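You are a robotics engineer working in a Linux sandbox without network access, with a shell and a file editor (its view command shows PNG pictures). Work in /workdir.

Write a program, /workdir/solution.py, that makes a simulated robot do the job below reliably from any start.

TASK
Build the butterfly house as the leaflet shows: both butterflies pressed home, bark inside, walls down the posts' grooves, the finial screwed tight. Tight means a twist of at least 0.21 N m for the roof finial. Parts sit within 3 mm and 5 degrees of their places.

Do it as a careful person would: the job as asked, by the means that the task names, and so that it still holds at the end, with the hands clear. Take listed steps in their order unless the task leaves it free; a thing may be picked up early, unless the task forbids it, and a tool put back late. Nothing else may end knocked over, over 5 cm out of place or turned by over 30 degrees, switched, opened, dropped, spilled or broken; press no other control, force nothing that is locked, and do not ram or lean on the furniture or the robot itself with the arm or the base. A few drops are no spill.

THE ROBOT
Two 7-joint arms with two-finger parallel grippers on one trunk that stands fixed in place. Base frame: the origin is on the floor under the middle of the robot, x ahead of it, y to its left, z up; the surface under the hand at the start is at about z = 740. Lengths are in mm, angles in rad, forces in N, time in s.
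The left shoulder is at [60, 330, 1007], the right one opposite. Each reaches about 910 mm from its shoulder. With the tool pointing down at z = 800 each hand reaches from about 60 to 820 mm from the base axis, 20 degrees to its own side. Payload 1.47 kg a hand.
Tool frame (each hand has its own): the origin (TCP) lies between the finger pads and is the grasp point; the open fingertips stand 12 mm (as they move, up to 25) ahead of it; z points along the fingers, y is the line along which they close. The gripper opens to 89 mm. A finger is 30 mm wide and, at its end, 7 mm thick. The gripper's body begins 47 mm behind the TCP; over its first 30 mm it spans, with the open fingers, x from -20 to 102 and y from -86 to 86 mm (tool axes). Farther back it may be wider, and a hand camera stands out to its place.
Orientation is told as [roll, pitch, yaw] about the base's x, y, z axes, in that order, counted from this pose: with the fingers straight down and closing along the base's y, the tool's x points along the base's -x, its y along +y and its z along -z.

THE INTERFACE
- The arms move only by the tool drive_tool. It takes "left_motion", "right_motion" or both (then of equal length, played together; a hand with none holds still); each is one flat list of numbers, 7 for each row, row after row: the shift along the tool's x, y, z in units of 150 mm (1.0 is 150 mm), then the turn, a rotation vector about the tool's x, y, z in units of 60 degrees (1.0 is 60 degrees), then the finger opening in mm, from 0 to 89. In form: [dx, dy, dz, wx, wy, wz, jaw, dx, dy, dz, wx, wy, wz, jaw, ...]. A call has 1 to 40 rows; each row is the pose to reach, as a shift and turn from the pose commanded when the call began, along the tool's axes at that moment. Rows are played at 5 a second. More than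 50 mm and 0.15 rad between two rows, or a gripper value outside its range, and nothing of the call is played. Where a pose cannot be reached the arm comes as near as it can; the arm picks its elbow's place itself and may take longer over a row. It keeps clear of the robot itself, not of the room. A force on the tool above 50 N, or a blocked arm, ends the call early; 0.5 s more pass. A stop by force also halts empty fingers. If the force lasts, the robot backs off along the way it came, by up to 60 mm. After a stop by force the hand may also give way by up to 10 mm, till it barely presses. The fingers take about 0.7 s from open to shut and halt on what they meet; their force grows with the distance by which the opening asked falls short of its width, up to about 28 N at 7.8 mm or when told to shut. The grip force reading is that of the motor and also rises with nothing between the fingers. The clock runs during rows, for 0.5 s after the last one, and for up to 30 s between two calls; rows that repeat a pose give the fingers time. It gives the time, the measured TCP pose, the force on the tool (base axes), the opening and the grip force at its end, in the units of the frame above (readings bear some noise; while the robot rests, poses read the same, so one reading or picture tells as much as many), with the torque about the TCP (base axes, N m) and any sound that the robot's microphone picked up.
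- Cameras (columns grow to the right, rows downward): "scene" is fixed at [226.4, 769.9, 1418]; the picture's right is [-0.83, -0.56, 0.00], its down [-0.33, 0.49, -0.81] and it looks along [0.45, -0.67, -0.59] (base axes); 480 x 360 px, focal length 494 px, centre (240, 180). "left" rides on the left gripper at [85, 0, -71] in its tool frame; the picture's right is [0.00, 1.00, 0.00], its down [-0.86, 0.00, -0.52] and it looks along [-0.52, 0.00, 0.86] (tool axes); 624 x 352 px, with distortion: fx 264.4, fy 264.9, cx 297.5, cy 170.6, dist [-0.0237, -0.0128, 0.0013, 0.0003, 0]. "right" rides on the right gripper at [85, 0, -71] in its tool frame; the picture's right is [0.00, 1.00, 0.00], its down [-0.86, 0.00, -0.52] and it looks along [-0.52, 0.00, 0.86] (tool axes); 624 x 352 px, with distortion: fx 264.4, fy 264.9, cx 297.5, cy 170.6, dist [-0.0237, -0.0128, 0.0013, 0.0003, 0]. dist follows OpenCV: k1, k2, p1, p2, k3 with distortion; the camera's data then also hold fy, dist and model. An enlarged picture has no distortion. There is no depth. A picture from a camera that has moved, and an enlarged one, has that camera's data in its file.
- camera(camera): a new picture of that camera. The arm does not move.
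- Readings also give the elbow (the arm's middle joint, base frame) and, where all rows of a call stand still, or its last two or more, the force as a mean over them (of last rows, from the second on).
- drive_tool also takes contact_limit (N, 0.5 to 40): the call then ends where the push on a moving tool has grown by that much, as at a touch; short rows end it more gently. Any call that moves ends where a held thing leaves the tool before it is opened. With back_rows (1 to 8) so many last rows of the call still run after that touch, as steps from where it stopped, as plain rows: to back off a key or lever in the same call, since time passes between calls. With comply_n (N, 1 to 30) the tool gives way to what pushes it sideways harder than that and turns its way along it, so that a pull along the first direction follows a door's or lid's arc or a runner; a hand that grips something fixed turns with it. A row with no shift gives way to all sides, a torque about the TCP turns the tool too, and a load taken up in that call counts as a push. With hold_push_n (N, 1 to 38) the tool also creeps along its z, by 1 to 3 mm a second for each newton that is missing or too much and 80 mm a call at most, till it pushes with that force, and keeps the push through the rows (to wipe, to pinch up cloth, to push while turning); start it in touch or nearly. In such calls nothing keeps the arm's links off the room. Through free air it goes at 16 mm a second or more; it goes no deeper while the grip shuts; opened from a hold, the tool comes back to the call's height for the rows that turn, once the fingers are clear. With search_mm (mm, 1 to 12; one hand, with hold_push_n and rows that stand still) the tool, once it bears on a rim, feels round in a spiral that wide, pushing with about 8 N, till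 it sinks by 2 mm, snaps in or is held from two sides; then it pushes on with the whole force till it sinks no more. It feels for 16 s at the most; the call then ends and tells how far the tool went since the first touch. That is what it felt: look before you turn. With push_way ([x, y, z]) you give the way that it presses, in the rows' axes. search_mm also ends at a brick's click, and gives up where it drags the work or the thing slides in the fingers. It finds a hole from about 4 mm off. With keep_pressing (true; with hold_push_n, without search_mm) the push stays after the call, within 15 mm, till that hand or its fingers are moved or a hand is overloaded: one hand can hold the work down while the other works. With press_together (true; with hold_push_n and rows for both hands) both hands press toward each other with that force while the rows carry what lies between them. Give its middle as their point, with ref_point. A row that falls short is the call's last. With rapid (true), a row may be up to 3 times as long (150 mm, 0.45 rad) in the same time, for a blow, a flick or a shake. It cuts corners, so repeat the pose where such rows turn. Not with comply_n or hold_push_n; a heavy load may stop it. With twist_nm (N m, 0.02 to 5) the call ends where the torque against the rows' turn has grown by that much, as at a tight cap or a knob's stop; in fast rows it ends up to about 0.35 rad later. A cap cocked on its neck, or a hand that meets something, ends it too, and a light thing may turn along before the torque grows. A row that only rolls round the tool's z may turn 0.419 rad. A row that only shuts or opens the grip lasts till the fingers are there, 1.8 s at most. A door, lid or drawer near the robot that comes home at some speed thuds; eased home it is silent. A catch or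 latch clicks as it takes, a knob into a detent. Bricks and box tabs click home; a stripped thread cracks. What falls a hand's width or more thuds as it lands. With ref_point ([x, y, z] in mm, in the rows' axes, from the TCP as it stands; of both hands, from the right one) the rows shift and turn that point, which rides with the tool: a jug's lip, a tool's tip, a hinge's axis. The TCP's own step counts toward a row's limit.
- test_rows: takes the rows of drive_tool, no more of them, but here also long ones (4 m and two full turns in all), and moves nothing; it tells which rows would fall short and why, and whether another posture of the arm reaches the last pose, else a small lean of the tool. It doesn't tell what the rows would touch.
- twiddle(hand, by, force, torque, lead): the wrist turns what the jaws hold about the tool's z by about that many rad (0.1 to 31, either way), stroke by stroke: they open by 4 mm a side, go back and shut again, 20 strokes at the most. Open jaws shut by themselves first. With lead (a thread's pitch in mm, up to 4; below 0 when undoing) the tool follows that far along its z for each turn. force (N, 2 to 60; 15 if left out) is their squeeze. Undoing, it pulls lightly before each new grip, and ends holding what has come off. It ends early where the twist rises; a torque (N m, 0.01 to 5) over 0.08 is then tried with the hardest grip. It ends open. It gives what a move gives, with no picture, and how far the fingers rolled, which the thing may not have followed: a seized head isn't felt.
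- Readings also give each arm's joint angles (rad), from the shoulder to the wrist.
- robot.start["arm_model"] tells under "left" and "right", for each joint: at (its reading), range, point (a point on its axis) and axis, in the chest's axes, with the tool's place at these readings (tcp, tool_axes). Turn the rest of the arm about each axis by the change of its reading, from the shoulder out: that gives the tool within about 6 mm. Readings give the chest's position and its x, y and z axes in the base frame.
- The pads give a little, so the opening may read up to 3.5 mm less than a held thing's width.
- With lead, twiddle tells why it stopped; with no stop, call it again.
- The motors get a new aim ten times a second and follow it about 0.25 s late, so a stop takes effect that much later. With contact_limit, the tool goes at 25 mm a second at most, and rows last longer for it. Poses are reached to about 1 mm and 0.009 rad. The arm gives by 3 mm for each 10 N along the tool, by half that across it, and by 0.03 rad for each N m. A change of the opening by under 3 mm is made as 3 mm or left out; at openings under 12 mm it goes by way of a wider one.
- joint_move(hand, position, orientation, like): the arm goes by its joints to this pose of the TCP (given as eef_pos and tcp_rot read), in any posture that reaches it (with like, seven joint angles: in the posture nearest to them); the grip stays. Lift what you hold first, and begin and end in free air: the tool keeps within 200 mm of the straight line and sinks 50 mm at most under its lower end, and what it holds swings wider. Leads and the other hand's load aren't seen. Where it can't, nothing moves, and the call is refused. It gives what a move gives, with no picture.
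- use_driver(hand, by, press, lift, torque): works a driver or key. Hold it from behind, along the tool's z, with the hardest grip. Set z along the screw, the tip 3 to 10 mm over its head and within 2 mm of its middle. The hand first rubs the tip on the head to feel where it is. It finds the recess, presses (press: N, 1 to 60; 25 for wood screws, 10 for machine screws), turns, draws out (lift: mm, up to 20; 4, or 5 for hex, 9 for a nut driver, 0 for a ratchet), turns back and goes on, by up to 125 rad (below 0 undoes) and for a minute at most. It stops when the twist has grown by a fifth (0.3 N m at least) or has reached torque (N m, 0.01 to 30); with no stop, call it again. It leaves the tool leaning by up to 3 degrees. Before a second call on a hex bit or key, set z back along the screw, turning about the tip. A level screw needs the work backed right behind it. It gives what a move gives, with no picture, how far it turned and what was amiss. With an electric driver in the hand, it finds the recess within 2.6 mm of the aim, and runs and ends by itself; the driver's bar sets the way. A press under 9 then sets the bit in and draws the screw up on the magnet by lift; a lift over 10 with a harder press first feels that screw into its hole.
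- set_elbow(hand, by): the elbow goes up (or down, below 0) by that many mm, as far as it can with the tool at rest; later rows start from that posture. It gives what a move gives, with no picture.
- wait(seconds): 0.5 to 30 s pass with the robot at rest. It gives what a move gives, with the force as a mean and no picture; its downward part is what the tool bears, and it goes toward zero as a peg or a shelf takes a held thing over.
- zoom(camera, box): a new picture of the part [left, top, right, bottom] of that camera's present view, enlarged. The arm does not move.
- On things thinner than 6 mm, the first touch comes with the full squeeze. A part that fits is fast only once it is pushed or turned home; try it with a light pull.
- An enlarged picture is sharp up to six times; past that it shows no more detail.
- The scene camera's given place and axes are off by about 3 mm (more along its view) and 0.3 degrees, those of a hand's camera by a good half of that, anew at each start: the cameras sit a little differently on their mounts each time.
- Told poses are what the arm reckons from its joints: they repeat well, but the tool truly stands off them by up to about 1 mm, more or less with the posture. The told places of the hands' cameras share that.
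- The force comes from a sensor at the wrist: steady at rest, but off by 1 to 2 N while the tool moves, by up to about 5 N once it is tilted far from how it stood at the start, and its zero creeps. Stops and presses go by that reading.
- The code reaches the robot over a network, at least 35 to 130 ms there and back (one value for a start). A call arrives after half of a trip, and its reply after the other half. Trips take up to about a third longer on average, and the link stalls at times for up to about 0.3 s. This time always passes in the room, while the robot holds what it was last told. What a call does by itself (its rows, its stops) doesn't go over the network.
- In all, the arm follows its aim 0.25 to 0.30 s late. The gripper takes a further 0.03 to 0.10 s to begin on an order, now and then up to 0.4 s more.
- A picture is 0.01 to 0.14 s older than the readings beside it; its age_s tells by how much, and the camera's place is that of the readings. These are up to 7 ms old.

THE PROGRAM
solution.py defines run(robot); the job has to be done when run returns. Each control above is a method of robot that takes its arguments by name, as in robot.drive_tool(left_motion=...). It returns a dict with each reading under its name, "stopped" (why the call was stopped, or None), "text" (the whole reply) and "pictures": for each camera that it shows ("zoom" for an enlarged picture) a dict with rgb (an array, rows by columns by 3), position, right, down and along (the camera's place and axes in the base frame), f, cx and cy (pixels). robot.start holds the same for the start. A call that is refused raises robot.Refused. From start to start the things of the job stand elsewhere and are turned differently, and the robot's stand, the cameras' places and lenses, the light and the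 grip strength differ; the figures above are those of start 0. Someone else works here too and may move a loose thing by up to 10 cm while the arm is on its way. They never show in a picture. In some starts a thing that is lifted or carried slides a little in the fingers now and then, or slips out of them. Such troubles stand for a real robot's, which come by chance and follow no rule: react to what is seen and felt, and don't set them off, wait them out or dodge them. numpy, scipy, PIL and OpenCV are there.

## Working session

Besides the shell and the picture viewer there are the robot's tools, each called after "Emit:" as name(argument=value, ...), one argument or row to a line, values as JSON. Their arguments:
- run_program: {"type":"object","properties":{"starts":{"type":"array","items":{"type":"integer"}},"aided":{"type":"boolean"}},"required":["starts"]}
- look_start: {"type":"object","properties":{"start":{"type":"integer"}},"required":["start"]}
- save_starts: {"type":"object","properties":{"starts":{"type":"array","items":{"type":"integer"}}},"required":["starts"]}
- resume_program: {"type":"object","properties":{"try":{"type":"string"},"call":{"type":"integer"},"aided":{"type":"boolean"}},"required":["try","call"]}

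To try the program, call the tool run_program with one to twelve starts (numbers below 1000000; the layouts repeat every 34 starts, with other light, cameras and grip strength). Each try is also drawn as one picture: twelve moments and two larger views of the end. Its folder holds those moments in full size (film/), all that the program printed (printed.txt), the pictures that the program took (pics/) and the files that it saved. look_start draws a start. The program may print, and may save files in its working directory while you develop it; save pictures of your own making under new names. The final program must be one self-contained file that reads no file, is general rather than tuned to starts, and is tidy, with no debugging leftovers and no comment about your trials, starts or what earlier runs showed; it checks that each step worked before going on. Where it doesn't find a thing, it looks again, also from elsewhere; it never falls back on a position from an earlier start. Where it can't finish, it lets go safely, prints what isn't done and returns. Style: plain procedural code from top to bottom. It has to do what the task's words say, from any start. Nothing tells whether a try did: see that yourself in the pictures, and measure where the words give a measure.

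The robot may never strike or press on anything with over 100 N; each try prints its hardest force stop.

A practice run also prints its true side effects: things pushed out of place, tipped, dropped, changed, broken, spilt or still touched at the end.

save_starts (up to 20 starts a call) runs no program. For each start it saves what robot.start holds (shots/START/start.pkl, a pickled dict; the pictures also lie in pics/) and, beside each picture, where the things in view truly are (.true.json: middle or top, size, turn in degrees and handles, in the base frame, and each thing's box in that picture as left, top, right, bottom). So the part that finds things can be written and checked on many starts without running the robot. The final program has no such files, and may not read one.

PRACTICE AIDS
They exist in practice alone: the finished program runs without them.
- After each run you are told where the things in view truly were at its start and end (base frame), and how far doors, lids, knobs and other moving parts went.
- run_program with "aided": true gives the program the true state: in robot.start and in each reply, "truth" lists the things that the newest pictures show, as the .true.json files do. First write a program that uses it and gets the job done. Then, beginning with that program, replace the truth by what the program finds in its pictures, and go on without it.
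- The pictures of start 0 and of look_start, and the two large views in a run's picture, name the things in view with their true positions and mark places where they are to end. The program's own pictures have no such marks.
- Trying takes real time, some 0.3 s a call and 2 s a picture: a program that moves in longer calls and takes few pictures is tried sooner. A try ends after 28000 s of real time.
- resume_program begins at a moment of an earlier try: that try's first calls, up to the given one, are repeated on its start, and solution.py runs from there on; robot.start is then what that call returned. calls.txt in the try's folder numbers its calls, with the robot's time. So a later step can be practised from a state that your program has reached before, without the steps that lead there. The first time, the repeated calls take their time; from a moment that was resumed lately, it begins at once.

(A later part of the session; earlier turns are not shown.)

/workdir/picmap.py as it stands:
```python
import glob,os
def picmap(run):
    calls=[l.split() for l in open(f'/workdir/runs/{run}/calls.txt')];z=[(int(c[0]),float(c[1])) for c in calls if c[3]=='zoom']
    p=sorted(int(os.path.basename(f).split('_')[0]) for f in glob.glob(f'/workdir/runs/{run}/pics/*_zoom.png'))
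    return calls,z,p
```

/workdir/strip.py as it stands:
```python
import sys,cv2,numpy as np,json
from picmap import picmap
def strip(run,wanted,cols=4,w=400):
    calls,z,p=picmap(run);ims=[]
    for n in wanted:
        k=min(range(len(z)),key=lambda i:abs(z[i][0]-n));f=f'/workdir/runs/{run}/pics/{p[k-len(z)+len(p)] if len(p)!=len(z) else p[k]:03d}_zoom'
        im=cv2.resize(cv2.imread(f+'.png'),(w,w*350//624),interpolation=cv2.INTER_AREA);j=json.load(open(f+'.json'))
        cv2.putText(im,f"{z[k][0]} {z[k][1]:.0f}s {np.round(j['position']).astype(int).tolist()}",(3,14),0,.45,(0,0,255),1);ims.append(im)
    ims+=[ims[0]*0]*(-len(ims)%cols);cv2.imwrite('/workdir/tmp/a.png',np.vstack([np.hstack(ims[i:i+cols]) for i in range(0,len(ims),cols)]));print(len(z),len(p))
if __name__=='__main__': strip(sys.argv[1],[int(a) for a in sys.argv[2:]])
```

```bash
cd /workdir; python strip.py 038_start88 1377 1381 1384 1390 1397 1398 1402 1405 1406 1407 1408 1417 1418 1419 1428 1429 1430 1436 1438 1443 1445 1446 1452 1455; sed -n 1385,1450p runs/038_start88/calls.txt | awk '{printf "%s:%s:%s ",$1,$2,$4} END{print ""}'
```

```text
1079 1079
1385:1420.5:zoom 1386:1424.5:drive_tool 1387:1426.2:drive_tool 1388:1427.4:drive_tool 1389:1428.5:wait 1390:1428.5:zoom 1391:1428.7:zoom 1392:1434.4:drive_tool 1393:1435.3:joint_move 1394:1436.4:joint_move 1395:1437.4:joint_move 1396:1438.4:wait 1397:1438.5:zoom 1398:1438.6:zoom 1399:1438.6:zoom 1400:1441.6:joint_move 1401:1442.7:wait 1402:1442.8:zoom 1403:1444.7:drive_tool 1404:1445.8:wait 1405:1445.8:zoom 1406:1445.9:zoom 1407:1445.9:zoom 1408:1446.2:zoom 1409:1447.5:drive_tool 1410:1448.6:wait 1411:1451.5:drive_tool 1412:1452.7:drive_tool 1413:1453.8:wait 1414:1454.8:drive_tool 1415:1456.1:drive_tool 1416:1457.2:wait 1417:1457.2:zoom 1418:1457.3:zoom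 1419:1457.4:zoom 1420:1460.4:joint_move 1421:1461.3:drive_tool 1422:1462.2:joint_move 1423:1463.8:drive_tool 1424:1465.7:drive_tool 1425:1467.4:drive_tool 1426:1469.0:joint_move 1427:1470.0:wait 1428:1470.1:zoom 1429:1470.1:zoom 1430:1470.2:zoom 1431:1472.2:joint_move 1432:1472.9:drive_tool 1433:1474.9:joint_move 1434:1476.7:joint_move 1435:1477.8:wait 1436:1477.8:zoom 1437:1477.9:zoom 1438:1478.0:zoom 1439:1478.0:zoom 1440:1481.0:drive_tool 1441:1483.5:joint_move 1442:1484.5:wait 1443:1484.6:zoom 1444:1484.7:zoom 1445:1484.7:zoom 1446:1484.8:zoom 1447:1486.5:drive_tool 1448:1488.7:joint_move 1449:1490.5:joint_move 1450:1491.5:wait 
```

View /workdir/tmp/a.png

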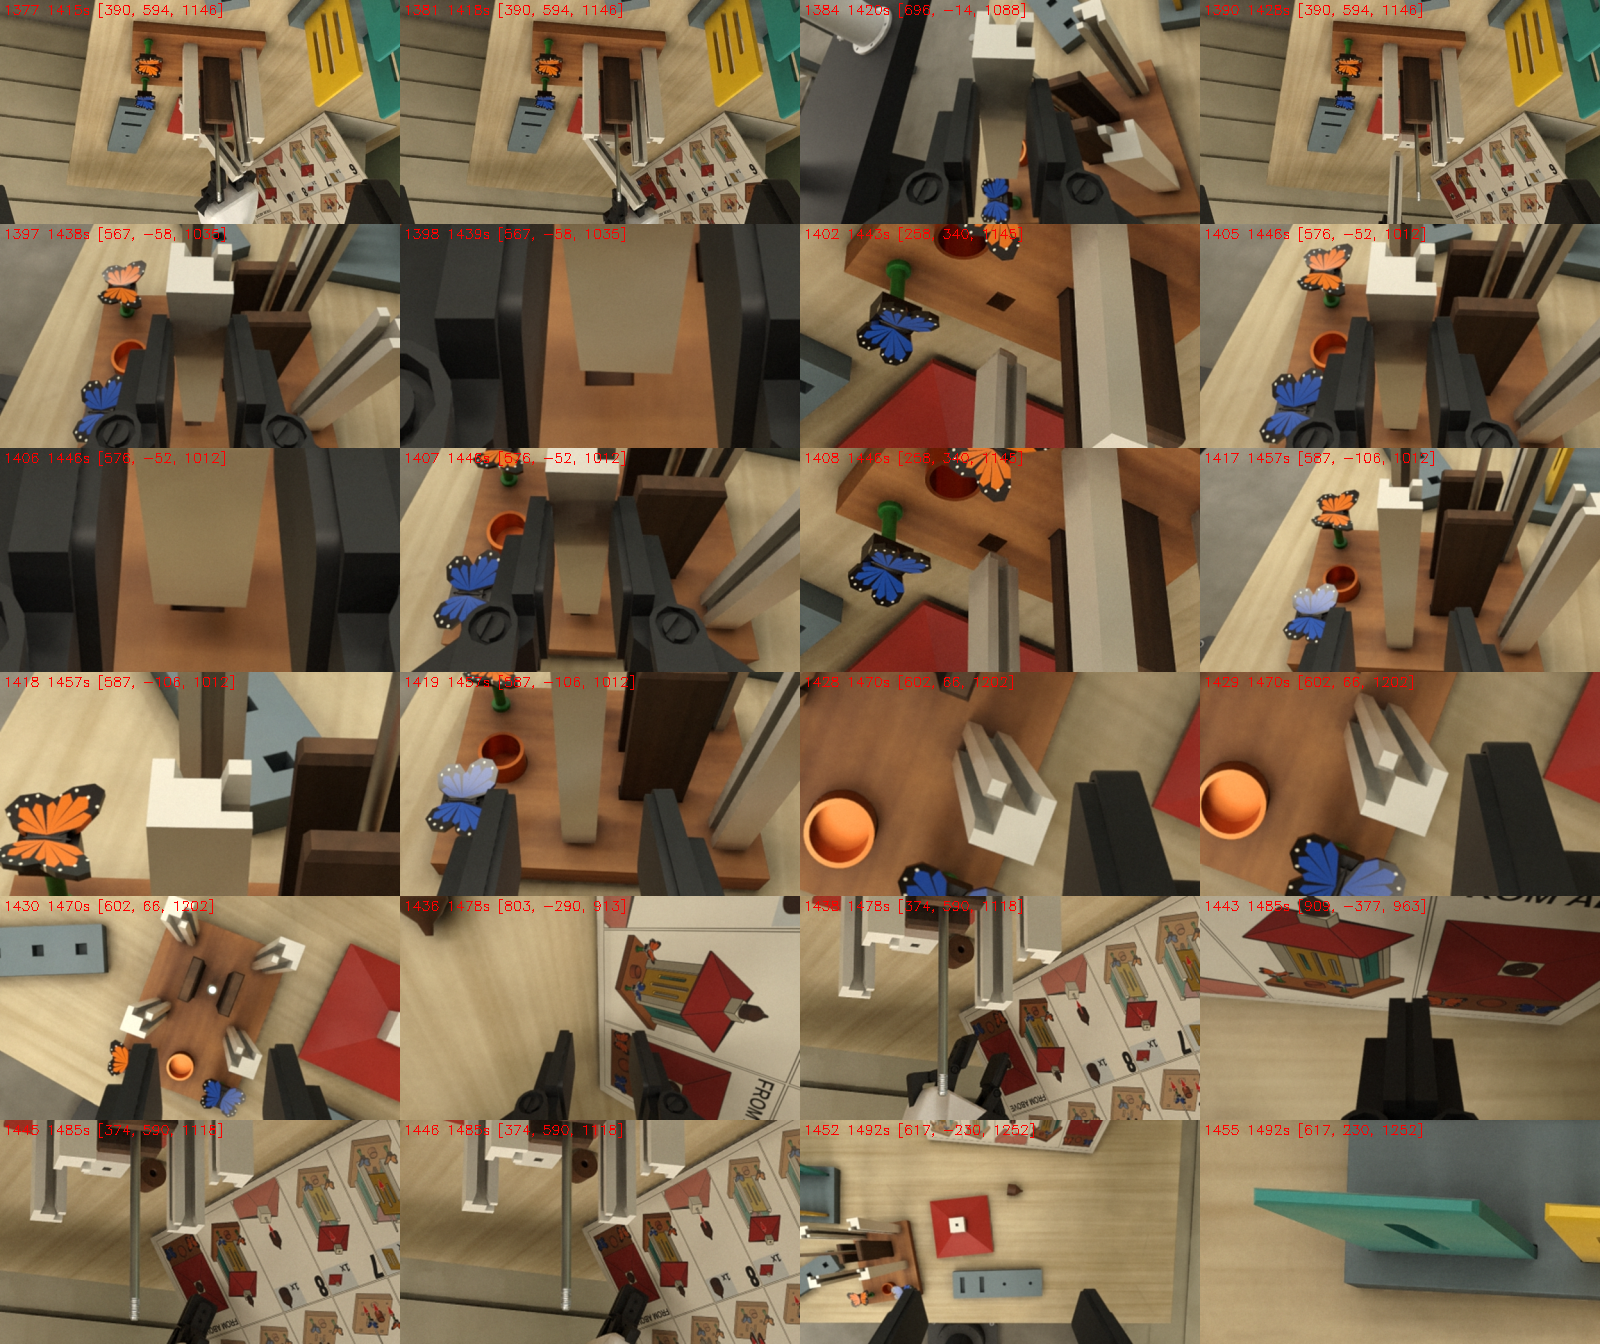

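```bash
cd /workdir; cat cases.py; cat picmap.py; cat make.py; cat allsmoke.sh; grep -n "LEAFLET" src/*.py | head -20; wc -l dev.py; grep -n "^def " dev.py
```

```text
"offline replay of saved drop cases: python cases.py [pattern]"
import dev as D,mock,pickle,glob,sys,time,numpy as np,cv2,os
class CaseRobot(mock.Robot):
    def __init__(s,f):
        s.c=c=pickle.load(open(f,'rb'));n=int(f.split('start')[1].split('/')[0]);super().__init__(n%34);s.r.update(c['read']);s.zooms=0
        for h in D.HANDS:
            for v in c['tiles'][h]: v['rgb']=cv2.imdecode(v['jpg'],1)
    def out(s,**k): return dict(s.r,**k)
    def zoom(s,camera,box):
        s.zooms+=1;vs=s.c['tiles'][camera];C=D.inv(vs[0]['from base']);pos=C[:3,3]-C[:3,:3]@s.c['now']['mount'][camera]
        pic=lambda rgb,f,cc:s.out(pictures=dict(zoom=dict(rgb=rgb,position=pos,right=C[:3,0],down=C[:3,1],along=C[:3,2],f=f,cx=cc[0],cy=cc[1])))
        if tuple(box)==(45,0,555,288): return pic(vs[0]['rgb'],vs[0]['f'],vs[0]['centre']+.5)
        c=(np.reshape(box,(2,2))-(297.5,170.6))/264.4;u=c.copy()
        for _ in range(8): r2=(u**2).sum(1,keepdims=True);u=c/(1-.0237*r2-.0128*r2**2)
        f=min(624/(u[1,0]-u[0,0]),350/(u[1,1]-u[0,1]));cc=np.array([312,175])-u.mean(0)*f
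        xy=(np.stack(np.meshgrid(np.arange(624)+.5,np.arange(350)+.5),-1)-cc)/f;im=np.zeros((350,624,3),np.uint8)
        for v in vs:
            px=xy*v['f']+v['centre'];ok=D.in_picture(v,px,1);src=v['rgb'] if v['f']<1.5*f else cv2.GaussianBlur(v['rgb'],(0,0),.4*v['f']/f)
            im[ok]=cv2.remap(src,px.astype(np.float32),None,cv2.INTER_CUBIC)[ok]
        return pic(im,f,cc)
def open_case(f):
    r=CaseRobot(f);D.begin(r);D.NOW['read'].update(r.c['read']);D.NOW.update(r.c['now']);D.restore(r.c['things']);return r
def true_of(r,thing):
    "the true entry that no other known thing accounts for"
    k=thing['kind'];m=D.SHAPES[k]['middle'];others=[D.at(t['pose'],m) for t in D.things_of(k) if t is not thing and t['pose'] is not None]
    c=[t for t in r.c['truth'] if D.KIND.get(t['name'])==k and all(D.norm(o-t['centre'])>12 for o in others)]
    return c[0] if c else None
FILES=lambda p:sorted(f for f in glob.glob('/workdir/runs/*/case_*.pkl') if any(q in f for q in p or ['']))
name=lambda f:f.split('runs/')[1].replace('_start','/').replace('/case','').replace('.pkl','')
if __name__=='__main__':
    _bf=D.fit_spot;seen=[]
    def bf(*a):
        b=_bf(*a);seen.append(b);b['pure']=D.colour_scorer(a[1],a[3][:a[4]],a[5])[0](b['pose'][None])[1][0];return b
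    D.fit_spot=bf;D.RNG=np.random.default_rng(int(os.environ.get('SEED',0)))
    for f in FILES(sys.argv[1:]):
        r=open_case(f);views=[D.overview(h) for h in D.HANDS]
        for th in D.lost():
            if th['kind'] in D.SEATS: continue
            t0=time.time();seen.clear();tr=true_of(r,th);D.find(th,views,*([0] if D.find.__code__.co_argcount>2 else []));m=D.SHAPES[th['kind']]['middle']
            err=lambda T:D.norm(D.at(T,m)-tr['centre']) if tr else -1
            print(name(f),th['kind'],tr and (np.round(tr['centre']).astype(int).tolist(),tr['tilt']),'NOT FOUND' if th['pose'] is None else 'err %.1f tilt %.0f'%(err(th['pose']),np.degrees(np.arccos(th['pose'][2,2]))),' '.join('(m%.2f p%.2f e%.0f)'%(b['match'],b['pure'],err(b['pose'])) for b in seen),'%.0fs'%(time.time()-t0),flush=True)
            if th['pose'] is not None: pickle.dump(th['pose'],open(f.replace('case_','found_%s_'%th['kind'].replace(' ','')),'wb'))
import glob,os
def picmap(run):
    calls=[l.split() for l in open(f'/workdir/runs/{run}/calls.txt')];z=[(int(c[0]),float(c[1])) for c in calls if c[3]=='zoom']
    p=sorted(int(os.path.basename(f).split('_')[0]) for f in glob.glob(f'/workdir/runs/{run}/pics/*_zoom.png'))
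    return calls,z,p
"make.py: the final file. make.py dev: the same with logging (a frozen copy of src)"
import sys,glob,shutil,os,time
if len(sys.argv)>1:
    d='/workdir/tmp/frozen%d'%time.time();shutil.copytree('/workdir/src',d)
    open('/workdir/solution.py','w').write("""import sys,os; sys.path.insert(0,'/workdir'); os.environ['SRC']='%s'
import dev as D
def run(robot):
    if 'left' not in robot.start.get('pictures',{}): robot.start['pictures']=D.pickle.load(open('/workdir/shots/%%d/start.pkl'%%(D.start_no()%%34),'rb'))['pictures']
    D.spy();D.narrate();%s;D.run(robot);D.verdict();D.log('NOTE end',[t['kind'] for t in D.NOW['things'] if not t['done']][5:])
"""%(d,sys.argv[2] if len(sys.argv)>2 else "pass"))
else: open('/workdir/solution.py','w').write(''.join(open(f).read() for f in sorted(glob.glob('/workdir/src/*.py'))))
#!/bin/bash
# allsmoke.sh N... : two at a time
export OMP_NUM_THREADS=1
printf "%s\n" "$@" | xargs -P 2 -I{} sh -c 'python smoke.py {} 2>&1 | tail -3 | cut -c1-200'
src/b_arms.py:6:LEAFLET = 868.0
src/e_find.py:30:    depth, colour = np.full(x.shape, 5000.0), np.where((x > 400) & (x < LEAFLET) & (np.abs(y) < 560), "wood", "ivory").astype(object)
src/e_find.py:132:    chance = (spots[:, 0] > 350) * (spots[:, 0] < LEAFLET - 6) * (np.abs(spots[:, 1]) < 850) \
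src/e_find.py:162:            if room > -9 and (flat or room < 12) and at(best, middle)[0] < LEAFLET and not sticks_in(kind, best, others):
src/h_build.py:320:    add_thing("leaflet", pose((LEAFLET, 0, TABLE)))
289 dev.py
8:def V(f,corr=(0,0,0)):
10:def draw(view,items,blockers=[],scale=1,im=None):
18:def ypr(T):
22:def survey_data(s):
27:def remount(v,corr):
30:def true_pose(t):
39:def tiles_of(s):
45:def ortho_m(views,T,ru,rv,s=3,g=10):
57:def true_racks(tr):
65:def versus(thing,tr):
72:def world(tr):
80:def log(*a):
83:def start_no(): return int(os.path.basename(os.getcwd()).split('start')[1]) if 'start' in os.getcwd() else int(os.environ.get('START',0))
84:def status(h):
88:def spy(pictures=True):
114:def gauge():
119:def sheet(run,names,cols=2,out='tmp/a.png',scale=1):
127:def rec(run,name):
133:def shrink(v,point,most=6):
138:def narrate():
171:def built(start,P,upto=7):
180:def true_seats(tag):
193:def verdict():
198:def truth_of(kind,near=None):
201:def snapshot():
204:def restore(snap):
207:def save_case(tag):
215:def inject(chance,seed=0,most=6,cases=True):
256:def state_of(run,name=''):
264:def resume_state(run,name=''):
273:def only_floor(lean):
278:def state63():
```

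```bash
cd /workdir && cat src/d_robot.py; cat src/c_fit.py
```

```text
# ---------------------------------------------------------------- moving and looking

OTHER = {"left": "right", "right": "left"}
ABOVE_ALL = TABLE + 270


class Trouble(Exception):
    """A step did not go as meant."""


def order(control, **arguments):
    try:
        reply = getattr(NOW["robot"], control)(**arguments)
    except NOW["robot"].Refused as refusal:
        raise Trouble(f"{control} was refused: {refusal}")
    NOW["read"].update(reply)
    NOW["heard"] += str(reply.get("heard", ""))
    NOW["at rest"] = control in ("wait", "zoom")
    return reply


def rest():
    """Lets the arms come to rest, before they look or measure."""
    if not NOW["at rest"]:
        order("wait", seconds=0.5)


def reading(hand, name):
    return np.array(NOW["read"][f"{hand}_{name}"], float)


def tool(hand):
    return pose(reading(hand, "eef_pos"), Rotation.from_euler("xyz", reading(hand, "tcp_rot")).as_matrix() @ DOWN)


def play(hand, poses, **options):
    """Moves the tool through poses, one to a row. Tells whether it got to the last one without a stop."""
    for first in range(0, len(poses), 20):
        part = poses[first:first + 20]
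        steps = [inv(NOW["aim"][hand]) @ T for T in part]
        rows = [float(v) for step in steps for v in (*step[:3, 3] / 150, *rotvec(step) / (60 * DEG), NOW["gap"][hand])]
        reply = order("drive_tool", **{hand + "_motion": rows}, **options)
        distance, angle = apart(tool(hand), part[-1])
        if reply["stopped"] or distance > 3.5 or angle > 2 or "hold_push_n" in options:
            NOW["aim"][hand] = tool(hand)
            return False
        NOW["aim"][hand] = part[-1]
    return True


def glide(hand, goal, speed=120, **options):
    """Moves the tool straight to a pose. Tells whether it got there without a stop."""
    start = NOW["aim"][hand]
    step = inv(start) @ goal
    count = int(max(norm(step[:3, 3]) / (speed / 5), norm(rotvec(step)) / 0.12)) + 1
    return play(hand, [start @ pose(step[:3, 3] * k / count, rot(rotvec(step) * k / count)) for k in range(1, count + 1)],
                **options)


def steer(hand, goal, **options):
    """Moves the tool so that it will read this pose."""
    return glide(hand, goal @ inv(tool(hand)) @ NOW["aim"][hand], **options)


def set_gap(hand, gap):
    NOW["gap"][hand] = gap
    order("drive_tool", **{hand + "_motion": [0.0] * 6 + [float(gap)]})


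def load_balls(thing, grip, down):
    """The balls of a held thing in the tool's frame: as it is held, and as it would hang after a slide or a swing."""
    balls = np.concatenate([part_balls(thing["kind"])] + [placed(t["seat"], part_balls(t["kind"])) for t in members(thing)])
    loose = [shifted(grip, 15 * down)]
    if thing["kind"] == "floor":
        loose += [turned(grip @ yawed(spun), swung * DEG * Y, 12 * Z) for swung, spun in ((7, 7), (-7, -7))]
    return [placed(grip, balls), np.concatenate([placed(T, balls) for T in loose])]


def rider_groups(hand):
    """The balls that ride on a tool: the gripper's and those of its load."""
    thing = load(hand)
    return [gripper_balls(round(float(reading(hand, "finger_gap")) / 4) * 4, True)] \
        + (load_balls(thing, thing["grip"], -tool(hand)[2, :3]) if thing else [])


def riders(hand, groups=3):
    return np.concatenate(rider_groups(hand)[:groups])


def sway_of(thing):
    """By how many degrees a thing may tilt on its way."""
    return 10 if members(thing) else 12 if thing["kind"] == "floor" else 40


def arm_at(hand, q):
    """An arm in a posture, as things that the other one has to keep clear of."""
    frames = forward(hand, q)
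    return [dict(kind=kind, pose=frames[k]) for kind, k in (("hand", 7), ("wrist", 7), ("forearm", 4))]


def arm_things(hand):
    """The same for an arm as it stands, with its load."""
    thing = load(hand)
    return arm_at(hand, reading(hand, "joint angles")) + ([dict(thing, pose=tool(hand) @ thing["grip"])] if thing else [])


def within_range(balls, thing):
    """Which balls could meet a thing if someone had moved it."""
    near = np.zeros(balls.shape[:-1], bool)
    for piece in SHAPES[thing["kind"]]["solids"]:
        points = at(thing["pose"], piece["points"])
        centre = points[:, :2].mean(0)
        near |= (norm(balls[..., :2] - centre) < norm(points[:, :2] - centre).max() + 100) \
            & (balls[..., 2] - balls[..., 3] < points[:, 2].max() + 10)
    return near


def swing(hand, q):
    """Takes an arm to a posture by its joints, if that way is free and the arm finds it. Tells whether it went."""
    tools = forward(hand, np.linspace(reading(hand, "joint angles"), q, 25))[7]
    if clearance(placed(tools, riders(hand)), obstacles()).min() < 8:
        return False
    try:
        reply = order("joint_move", hand=hand, position=tools[-1, :3, 3].tolist(), like=q.tolist(),
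                      orientation=Rotation.from_matrix(tools[-1, :3, :3] @ DOWN).as_euler("xyz").tolist())
    except Trouble:
        return False
    if reply["stopped"] or apart(tool(hand), tools[-1])[0] > 5:
        NOW["aim"][hand] = tool(hand)
        raise Trouble("the arm stopped on its way")
    NOW["aim"][hand] = tools[-1]
    return True


def take_posture(hand, goal):
    """Brings an arm into another posture for the same pose; in short steps, so that the tool hardly moves."""
    start = reading(hand, "joint angles")
    steps = int(np.abs(goal - start).max() / 0.3)
    for q in follow(hand, np.linspace(start, goal, steps + 2)[1:], forward(hand, goal)[7]) if steps else ():
        if not (np.isfinite(strain(q)) and swing(hand, q)):
            break


def travel(hand, goal):
    """Takes an arm to a posture, around whatever stands in the way.

    In free air an empty hand goes by its joints. Near things it first makes sure that they still stand there, and
    it feels its way down."""
    things = [t for t in obstacles() if t["kind"] != "leaflet"]
    unknown = [dict(kind="haze", pose=np.eye(4))] if lost() and lowest(hand) > ABOVE_ALL - 15 else []
    way = find_way(hand, reading(hand, "joint angles"), goal, rider_groups(hand), obstacles() + arm_things(OTHER[hand]) + unknown,
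                   load(hand) and sway_of(load(hand)))
    if way is None:
        raise Trouble("there is no free way")
    for a, b in zip(way, way[1:]):
        tools = forward(hand, np.linspace(a, b, 21))[7]
        count = int(20 * max(max(d / 24, angle / 6) for d, angle in map(apart, tools, tools[1:]))) + 1
        Q = np.linspace(a, b, count + 1)
        tools = forward(hand, Q)[7]
        balls = placed(tools, riders(hand))
        near = np.array([within_range(balls[1:], t) for t in things] + [balls[1:, :, 2] < TABLE + 50])
        sinking = ((balls[:-1, :, 2] - balls[1:, :, 2]) * near.any(0)).max(1) > 3
        care = np.where(sinking, 2, near.any((0, 2)) | bool(load(hand)))
        for level, run in itertools.groupby(range(count), care.__getitem__):
            run = list(run)
            for part in np.array_split(run, len(run) // 9 + 1 if level else int(np.abs(b - a).max() * len(run) / count / 1.7) + 1):
                if norm(tools[part[-1] + 1, :2, 3] - tool(hand)[:2, 3]) > 30:
                    check_ahead(hand, [t for t, close in zip(things, near) if t["kind"] in BIG and close[part].any()])
                if not (level == 0 and swing(hand, Q[part[-1] + 1])
                        or play(hand, tools[part + 1], **dict(contact_limit=10) if level == 2 else {})):
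                    if level == 2 and clearance(placed(tool(hand), riders(hand)), things) > 0:
                        steer(hand, tools[part[0]], speed=60)
                    raise Trouble("the arm stopped on its way")
    take_posture(hand, goal)


def go_to(hand, T):
    way = reach(hand, [T], obstacles() + arm_things(OTHER[hand]))
    if way is None:
        raise Trouble("a pose is out of reach")
    travel(hand, way[0][0])


def lowest(hand):
    return placed(tool(hand), riders(hand, 2))[:, 2].min()


def rise(hand):
    """Takes a hand up above everything on the bench."""
    if lowest(hand) < ABOVE_ALL:
        q = follow(hand, reading(hand, "joint angles")[None], shifted(tool(hand), (ABOVE_ALL + 15 - lowest(hand)) * Z))
        if np.isfinite(q).all():
            with contextlib.suppress(Trouble):
                travel(hand, q[0])


def leaning(place, heading, lean, roll=0):
    """A tool pose that points down and leans toward a heading; with no roll the camera is on the near side."""
    return pose(place, rot(Z * heading * DEG) @ rot(-Y * lean * DEG) @ DOWN @ rot(Z * roll * DEG))


def facing(place, point):
    """A tool pose from which the camera sees a point well above the fingers."""
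    x, y, z = np.subtract(point, place)
    return leaning(place, np.arctan2(y, x) / DEG, np.clip(np.arctan2(np.hypot(x, y) + 90, -z) / DEG - 27, 0, 48))


def park(hand, watched=(570, 0, 800)):
    """Takes a hand out of the other one's way, with its camera toward a point."""
    T = facing((420, SIDE[hand] * 490, 1130), watched)
    distance, angle = apart(tool(hand), T)
    if distance > 10 or angle > 12:
        go_to(hand, T)


def arm_blockers(hand):
    return [(gripper_solids(round(float(reading(hand, "finger_gap")))), tool(hand), 2.0)] \
        + [(SHAPES[t["kind"]]["solids"], t["pose"], 0.0) for t in arm_things(hand)[1:3]]


def blockers(*but):
    """What may hide these things from a camera: the other things, wherever they stand or are held."""
    return [(SHAPES[t["kind"]]["solids"], t["pose"], -0.1 if any(t is b["base"] for b in but) else 1.0)
            for t in obstacles(*but) if t["kind"] != "leaflet"] \
        + [(SHAPES[t["kind"]]["solids"], tool(t["held"]) @ t["grip"], 2.0)
           for t in NOW["things"] if t["held"] and not any(t is b for b in but)]


def take_view(hand, box):
    rest()
    picture = order("zoom", camera=hand, box=[float(v) for v in box])["pictures"]["zoom"]
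    view = make_view(picture, (hand, *np.rint(NOW["aim"][hand][:3, 3] / 20)), NOW["mount"][hand])
    view.update(hand=hand, tool=tool(hand), gap=float(reading(hand, "finger_gap")))
    view["blockers"] = [(gripper_solids(round(view["gap"]))[:-3], view["tool"], 1.5), *arm_blockers(OTHER[hand])]
    return view


def zoom(hand, points, margin=1.2):
    """An enlarged view from a hand's camera that holds these points."""
    lens = NOW["robot"].start["pictures"][hand]
    size = np.array(lens["rgb"].shape[1::-1], float)
    rays = at(inv(tool(hand) @ CAMERA), points)
    least = min(max(1 / 12, lens["f"] / rays[:, 2].clip(10).mean() / 16), 1 / 2)
    rays = (rays[:, :2] / np.maximum(rays[:, 2:], 10)).clip((-1.3, -0.75), (1.3, 0.75))
    r2 = (rays ** 2).sum(1, keepdims=True)
    pixels = rays * (1 + lens["dist"][0] * r2 + lens["dist"][1] * r2 ** 2) * lens["f"] + (lens["cx"], lens["cy"])
    half = size * np.clip((np.ptp(pixels, axis=0) / size).max() * margin / 2, least, 1 / 2)
    middle = ((pixels.min(0) + pixels.max(0)) / 2).clip(half, size - half)
    return take_view(hand, np.r_[middle - half, middle + half])


def mount_error(view):
    """How far a hand's camera sits off its told place, along its own axes, from the rims of the finger pads."""
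    half, tip = view["gap"] / 2, tip_reach(view["gap"]) - 0.7
    pads = shape([box((-15, 13), (side * half, side * (half + 0.1)), (tip - 28, tip)) for side in (-1, 1)], step=0.5)
    x, y, z = pads["edge"].T
    rims = (np.abs(y) < half + 0.01) & ((z > tip - 0.01) | (x < -14.99))
    pads.update({key: pads[key][rims] for key in EDGE_DATA})
    fit = fit_edges(pads, view["tool"], doubt(2.5, 0.02, 0.02), [dict(view, blockers=[])], [], view["eye"], 2)
    return view["from base"][:3, :3] @ (view["tool"] - fit["pose"])[:3, 3] if fit["match"] > 0.6 else None


# ---------------------------------------------------------------- fitting a model to the edges in pictures

FINEST = 0.17


def project(view, points):
    """Pixels and depths of points."""
    d = at(view["from base"], points)
    depth = np.maximum(d[..., 2], 1.0)
    return d[..., :2] / depth[..., None] * view["f"] + view["centre"], d[..., 2]


def in_picture(view, pixels, border=0):
    height, width = view["rgb"].shape[:2]
    return (pixels >= border).all(-1) & (pixels[..., 0] <= width - 1 - border) & (pixels[..., 1] <= height - 1 - border)


def hidden(points, eye, blockers):
    """Which points have a solid between them and the eye. A blocker is (solids, pose, how far it is widened)."""
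    covered = np.zeros(len(points), bool)
    for solids, T, widen in blockers:
        start, end = at(inv(T), points), at(inv(T), eye)
        way = end - start
        for piece in solids:
            middle = (piece["low"] + piece["high"]) / 2
            nearest = np.clip(((middle - start) * way).sum(1) / (way * way).sum(1), 0, 1)
            near = ~covered & (norm(start + nearest[:, None] * way - middle) < norm(piece["high"] - middle) + widen + 1)
            if near.any():
                planes = piece["planes"]
                offset = start[near] @ planes[:, :3].T + planes[:, 3] - widen
                rate = way[near] @ planes[:, :3].T
                t = -offset / np.where(np.abs(rate) < 1e-9, 1e-9, rate)
                enter, leave = np.where(rate <= -1e-9, t, 0).max(1), np.where(rate > -1e-9, t, 1).min(1)
                covered[near] = np.maximum(enter, 0) < np.minimum(leave, 1)
    return covered


def visible_edges(model, T, view, blockers, most=350):
    """Edge points that a view should show: their places, pixels, normals in the picture and lengths.

    Lengths in the picture count in steps of one pixel, or of FINEST mm where that is more; a normal is one step long."""
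    eye = view["eye"]
    sight = at(inv(T), eye) - model["edge"]
    outline = ((sight * model["n1"]).sum(1) > 0) != ((sight * model["n2"]).sum(1) > 0)
    use = outline | ~model["smooth"]
    points = at(T, model["edge"][use])
    pixels, depth = project(view, points)
    step = np.maximum(1, FINEST * view["f"] / depth.clip(30))
    along = project(view, at(T, (model["edge"] + model["along"])[use]))[0] - pixels
    length = norm(along) / step * ((depth > 30) & in_picture(view, pixels, 4))
    spacing = max(3.0, length.sum() / (2 * most))
    count = np.diff(np.floor(np.cumsum(np.r_[0, length]) / spacing))
    index = np.flatnonzero(count)
    index = index[~hidden(points[index], eye, [(model["solids"], T, -0.12)] + blockers)]
    normals = unit(along[index]) @ np.array([[0, 1], [-1, 0]]) * step[index, None]
    return points[index], pixels[index], normals, count[index] * spacing


def pixel_rates(view, points, normals, about):
    """How far each point moves along its normal in the picture for a shift and a turn about a point."""
    d, normals = at(view["from base"], points), normals / norm(normals)[:, None] ** 2
    rate = np.c_[normals, -(normals * d[:, :2]).sum(1) / d[:, 2]] * (view["f"] / d[:, 2:]) @ view["from base"][:3, :3]
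    return np.c_[rate, np.cross(points - about, rate)]


def edge_peaks(view, pixels, normals, reach):
    """The changes of colour met along each normal: their offsets in steps and their strengths (0 to 1)."""
    offsets = np.arange(-reach - 2, reach + 3, dtype=float)
    line = pixels[:, None] + offsets[:, None] * normals[:, None]
    across = (normals @ np.array([[0, 1], [-1, 0]]))[:, None]
    profile = sum(cv2.remap(view["smooth"], (line + k * across).astype(np.float32), None, cv2.INTER_LINEAR,
                            borderMode=cv2.BORDER_REPLICATE) for k in (-1.5, 0, 1.5)) / 3
    slope = norm(profile[:, 2:] - profile[:, :-2]) / 2
    before, here, after = slope[:, :-2], slope[:, 1:-1], slope[:, 2:]
    contrast = here / (1.5 + 0.018 * profile[:, 2:-2].mean(-1))
    strength = contrast ** 2 / (1 + contrast ** 2) * ((here > before) & (here >= after))
    for k in (2, 3):
        wider = np.pad(here, ((0, 0), (k, k)))
        strength *= here > 0.3 * np.maximum(wider[:, :-2 * k], wider[:, 2 * k:])
    where = offsets[2:-2] + 0.5 * (after - before) / np.maximum(2 * here - before - after, 1e-6) * (strength > 0)
    best = np.argsort(-strength, axis=1)[:, :min(8, reach + 1)]
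    return np.take_along_axis(where, best, 1), np.take_along_axis(strength, best, 1)


def doubt(shift, tilt, yaw, height=None):
    """Standard errors of a pose in the base's axes (mm and degrees), as a matrix."""
    return np.diag([shift, shift, shift if height is None else height, tilt * DEG, tilt * DEG, yaw * DEG])


def search_edges(rates, where, strength, weight, start, spread):
    """A random search, narrowing down, for the step that brings the most edge points onto peaks."""
    centre, root = start, np.eye(len(start)) * spread
    reach = int(np.abs(where).max()) + 2
    grid = np.arange(-reach, reach + 0.1, 0.5)
    rows = np.arange(len(rates))[:, None]
    for _ in range(7):
        blur = np.clip(0.35 * np.median(norm(rates @ root)), 1.2, 6)
        table = (strength[..., None] * np.exp(-0.5 * ((where[..., None] - grid) / blur) ** 2)).max(1)
        table = (table - table.mean(1, keepdims=True) * min(1, reach / blur / 8)) * weight[:, None]
        tries = centre + RNG.normal(size=(700, len(start))) @ root.T
        tries[0] = centre
        cell = np.clip(np.rint((rates @ (tries - start).T + reach) * 2).astype(int), 0, len(grid) - 1)
        score = table[rows, cell].sum(0) / weight.sum() - 0.004 * (tries ** 2).sum(1)
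        elite = tries[np.argsort(-score)[:40]]
        centre = elite[:10].mean(0)
        root = np.linalg.cholesky((elite - centre).T @ (elite - centre) / 40 + 1e-8 * np.eye(len(start)))
    return centre


def settle(rates, where, strength, weight, start, states, blurs):
    """Draws each state's edge points onto their nearest peaks. Returns the states, their information and their matches."""
    for blur in blurs:
        miss = where - ((states - start) @ rates.T)[..., None]
        likely = strength * np.exp(-0.5 * (miss / blur) ** 2)
        miss = np.take_along_axis(miss, likely.argmax(2)[..., None], 2)[..., 0]
        trust = likely.max(2) * weight / 12
        information = (trust[:, None] * rates.T) @ rates + np.eye(len(start))
        states = states + np.linalg.solve(information, ((trust * miss) @ rates - states)[..., None])[..., 0]
    miss = where - ((states - start) @ rates.T)[..., None]
    return states, information, (strength * np.exp(-0.5 * (miss / 1.2) ** 2)).max(2) @ weight / weight.sum()


def hop(rates, where, strength, weight, start, centre):
    """The best of the states that are met along the least certain directions."""
    loose = np.linalg.eigh((rates.T * weight) @ rates)[1][:, :2].T
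    tries = np.r_[[start], centre + np.multiply.outer(np.linspace(-2.4, 2.4, 21), loose).reshape(-1, len(start))]
    states, _, matches = settle(rates, where, strength, weight, start, tries, (4, 2.5, 1.5, 1.2))
    return states[(matches - 0.004 * (states ** 2).sum(1)).argmax()]


def fit_edges(model, T0, errors, views, blockers, about=None, searches=1):
    """The pose near T0, within its standard errors, at which the model's edges lie on those in the views.

    Views from other arm postures than the last one's get a small shift of their own. Returns the pose, the share
    of the edges found, and the standard errors that remain."""
    about = at(T0, model["middle"]) if about is None else about
    stands = [s for s in dict.fromkeys(v["stand"] for v in views) if s != views[-1]["stand"]]
    state = np.zeros(6 + 3 * len(stands))
    result = dict(pose=T0, match=0.0, errors=errors, about=about, length=0.0)
    stages = [1.0, 0.5][:searches] + [None, None]
    for number, spread in enumerate(stages):
        step = errors @ state[:6]
        T = shifted(turned(T0, step[3:], about), step[:3])
        rates, where, strength, weight = [], [], [], []
        for view in views:
            own = slice(6 + 3 * stands.index(view["stand"]), 9 + 3 * stands.index(view["stand"])) \
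                if view["stand"] in stands else None
            slack = np.hypot(0.6, 0.003 * norm(view["eye"] - about))
            nudge = slack * state[own] if own else np.zeros(3)
            points, pixels, normals, length = visible_edges(model, shifted(T, nudge), view, blockers + view["blockers"])
            if len(points) < 5:
                continue
            rate = pixel_rates(view, points, normals, about + step[:3])
            full = np.zeros((len(points), len(state)))
            full[:, :6] = rate @ errors
            if own:
                full[:, own] = slack * rate[:, :3]
            reach = int(np.clip(2.5 * spread * np.percentile(norm(full), 80), 7, 70)) if spread else 7
            peaks = edge_peaks(view, pixels, normals, reach)
            for store, value in zip((rates, where, strength, weight), (full, *peaks, length)):
                store.append(value)
        if not rates:
            return result
        rates, where, strength, weight = map(np.concatenate, (rates, where, strength, weight))
        start = state
        if spread:
            few = [values[::1 + len(rates) // 400] for values in (rates, where, strength, weight)]
            state = hop(*few, start, search_edges(*few, start, spread))
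        blurs = (2.0, 1.5, 1.2, 1.0) if number < len(stages) - 1 else (1.0, 0.8, 0.7, 0.7)
        (state,), (information,), (match,) = settle(rates, where, strength, weight, start, state[None], blurs)
    step = errors @ state[:6]
    left = errors @ np.linalg.cholesky(np.linalg.inv(information)[:6, :6])
    return dict(pose=shifted(turned(T0, step[3:], about), step[:3]), match=match, errors=left, about=about + step[:3],
                length=weight.sum())


def error_at(fit, point):
    """The standard error of a fit at a point, along the base's axes."""
    return norm(fit["errors"][:3] + np.cross(fit["errors"][3:].T, point - fit["about"]).T)


def make_view(picture, stand, correction=(0, 0, 0)):
    """A picture with its camera's pose; the correction is a shift of the camera along its own axes."""
    axes = np.array([picture["right"], picture["down"], picture["along"]], float).T
    axes = Rotation.from_matrix(axes).as_matrix()
    eye = picture["position"] + axes @ correction
    rgb = np.asarray(picture["rgb"])
    return dict(rgb=rgb, smooth=cv2.GaussianBlur(rgb.astype(np.float32), (0, 0), 0.7), f=picture["f"], stand=stand,
                centre=np.array([picture["cx"], picture["cy"]]) - 0.5, eye=eye, blockers=[],
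                **{"from base": inv(pose(eye, axes))})
```

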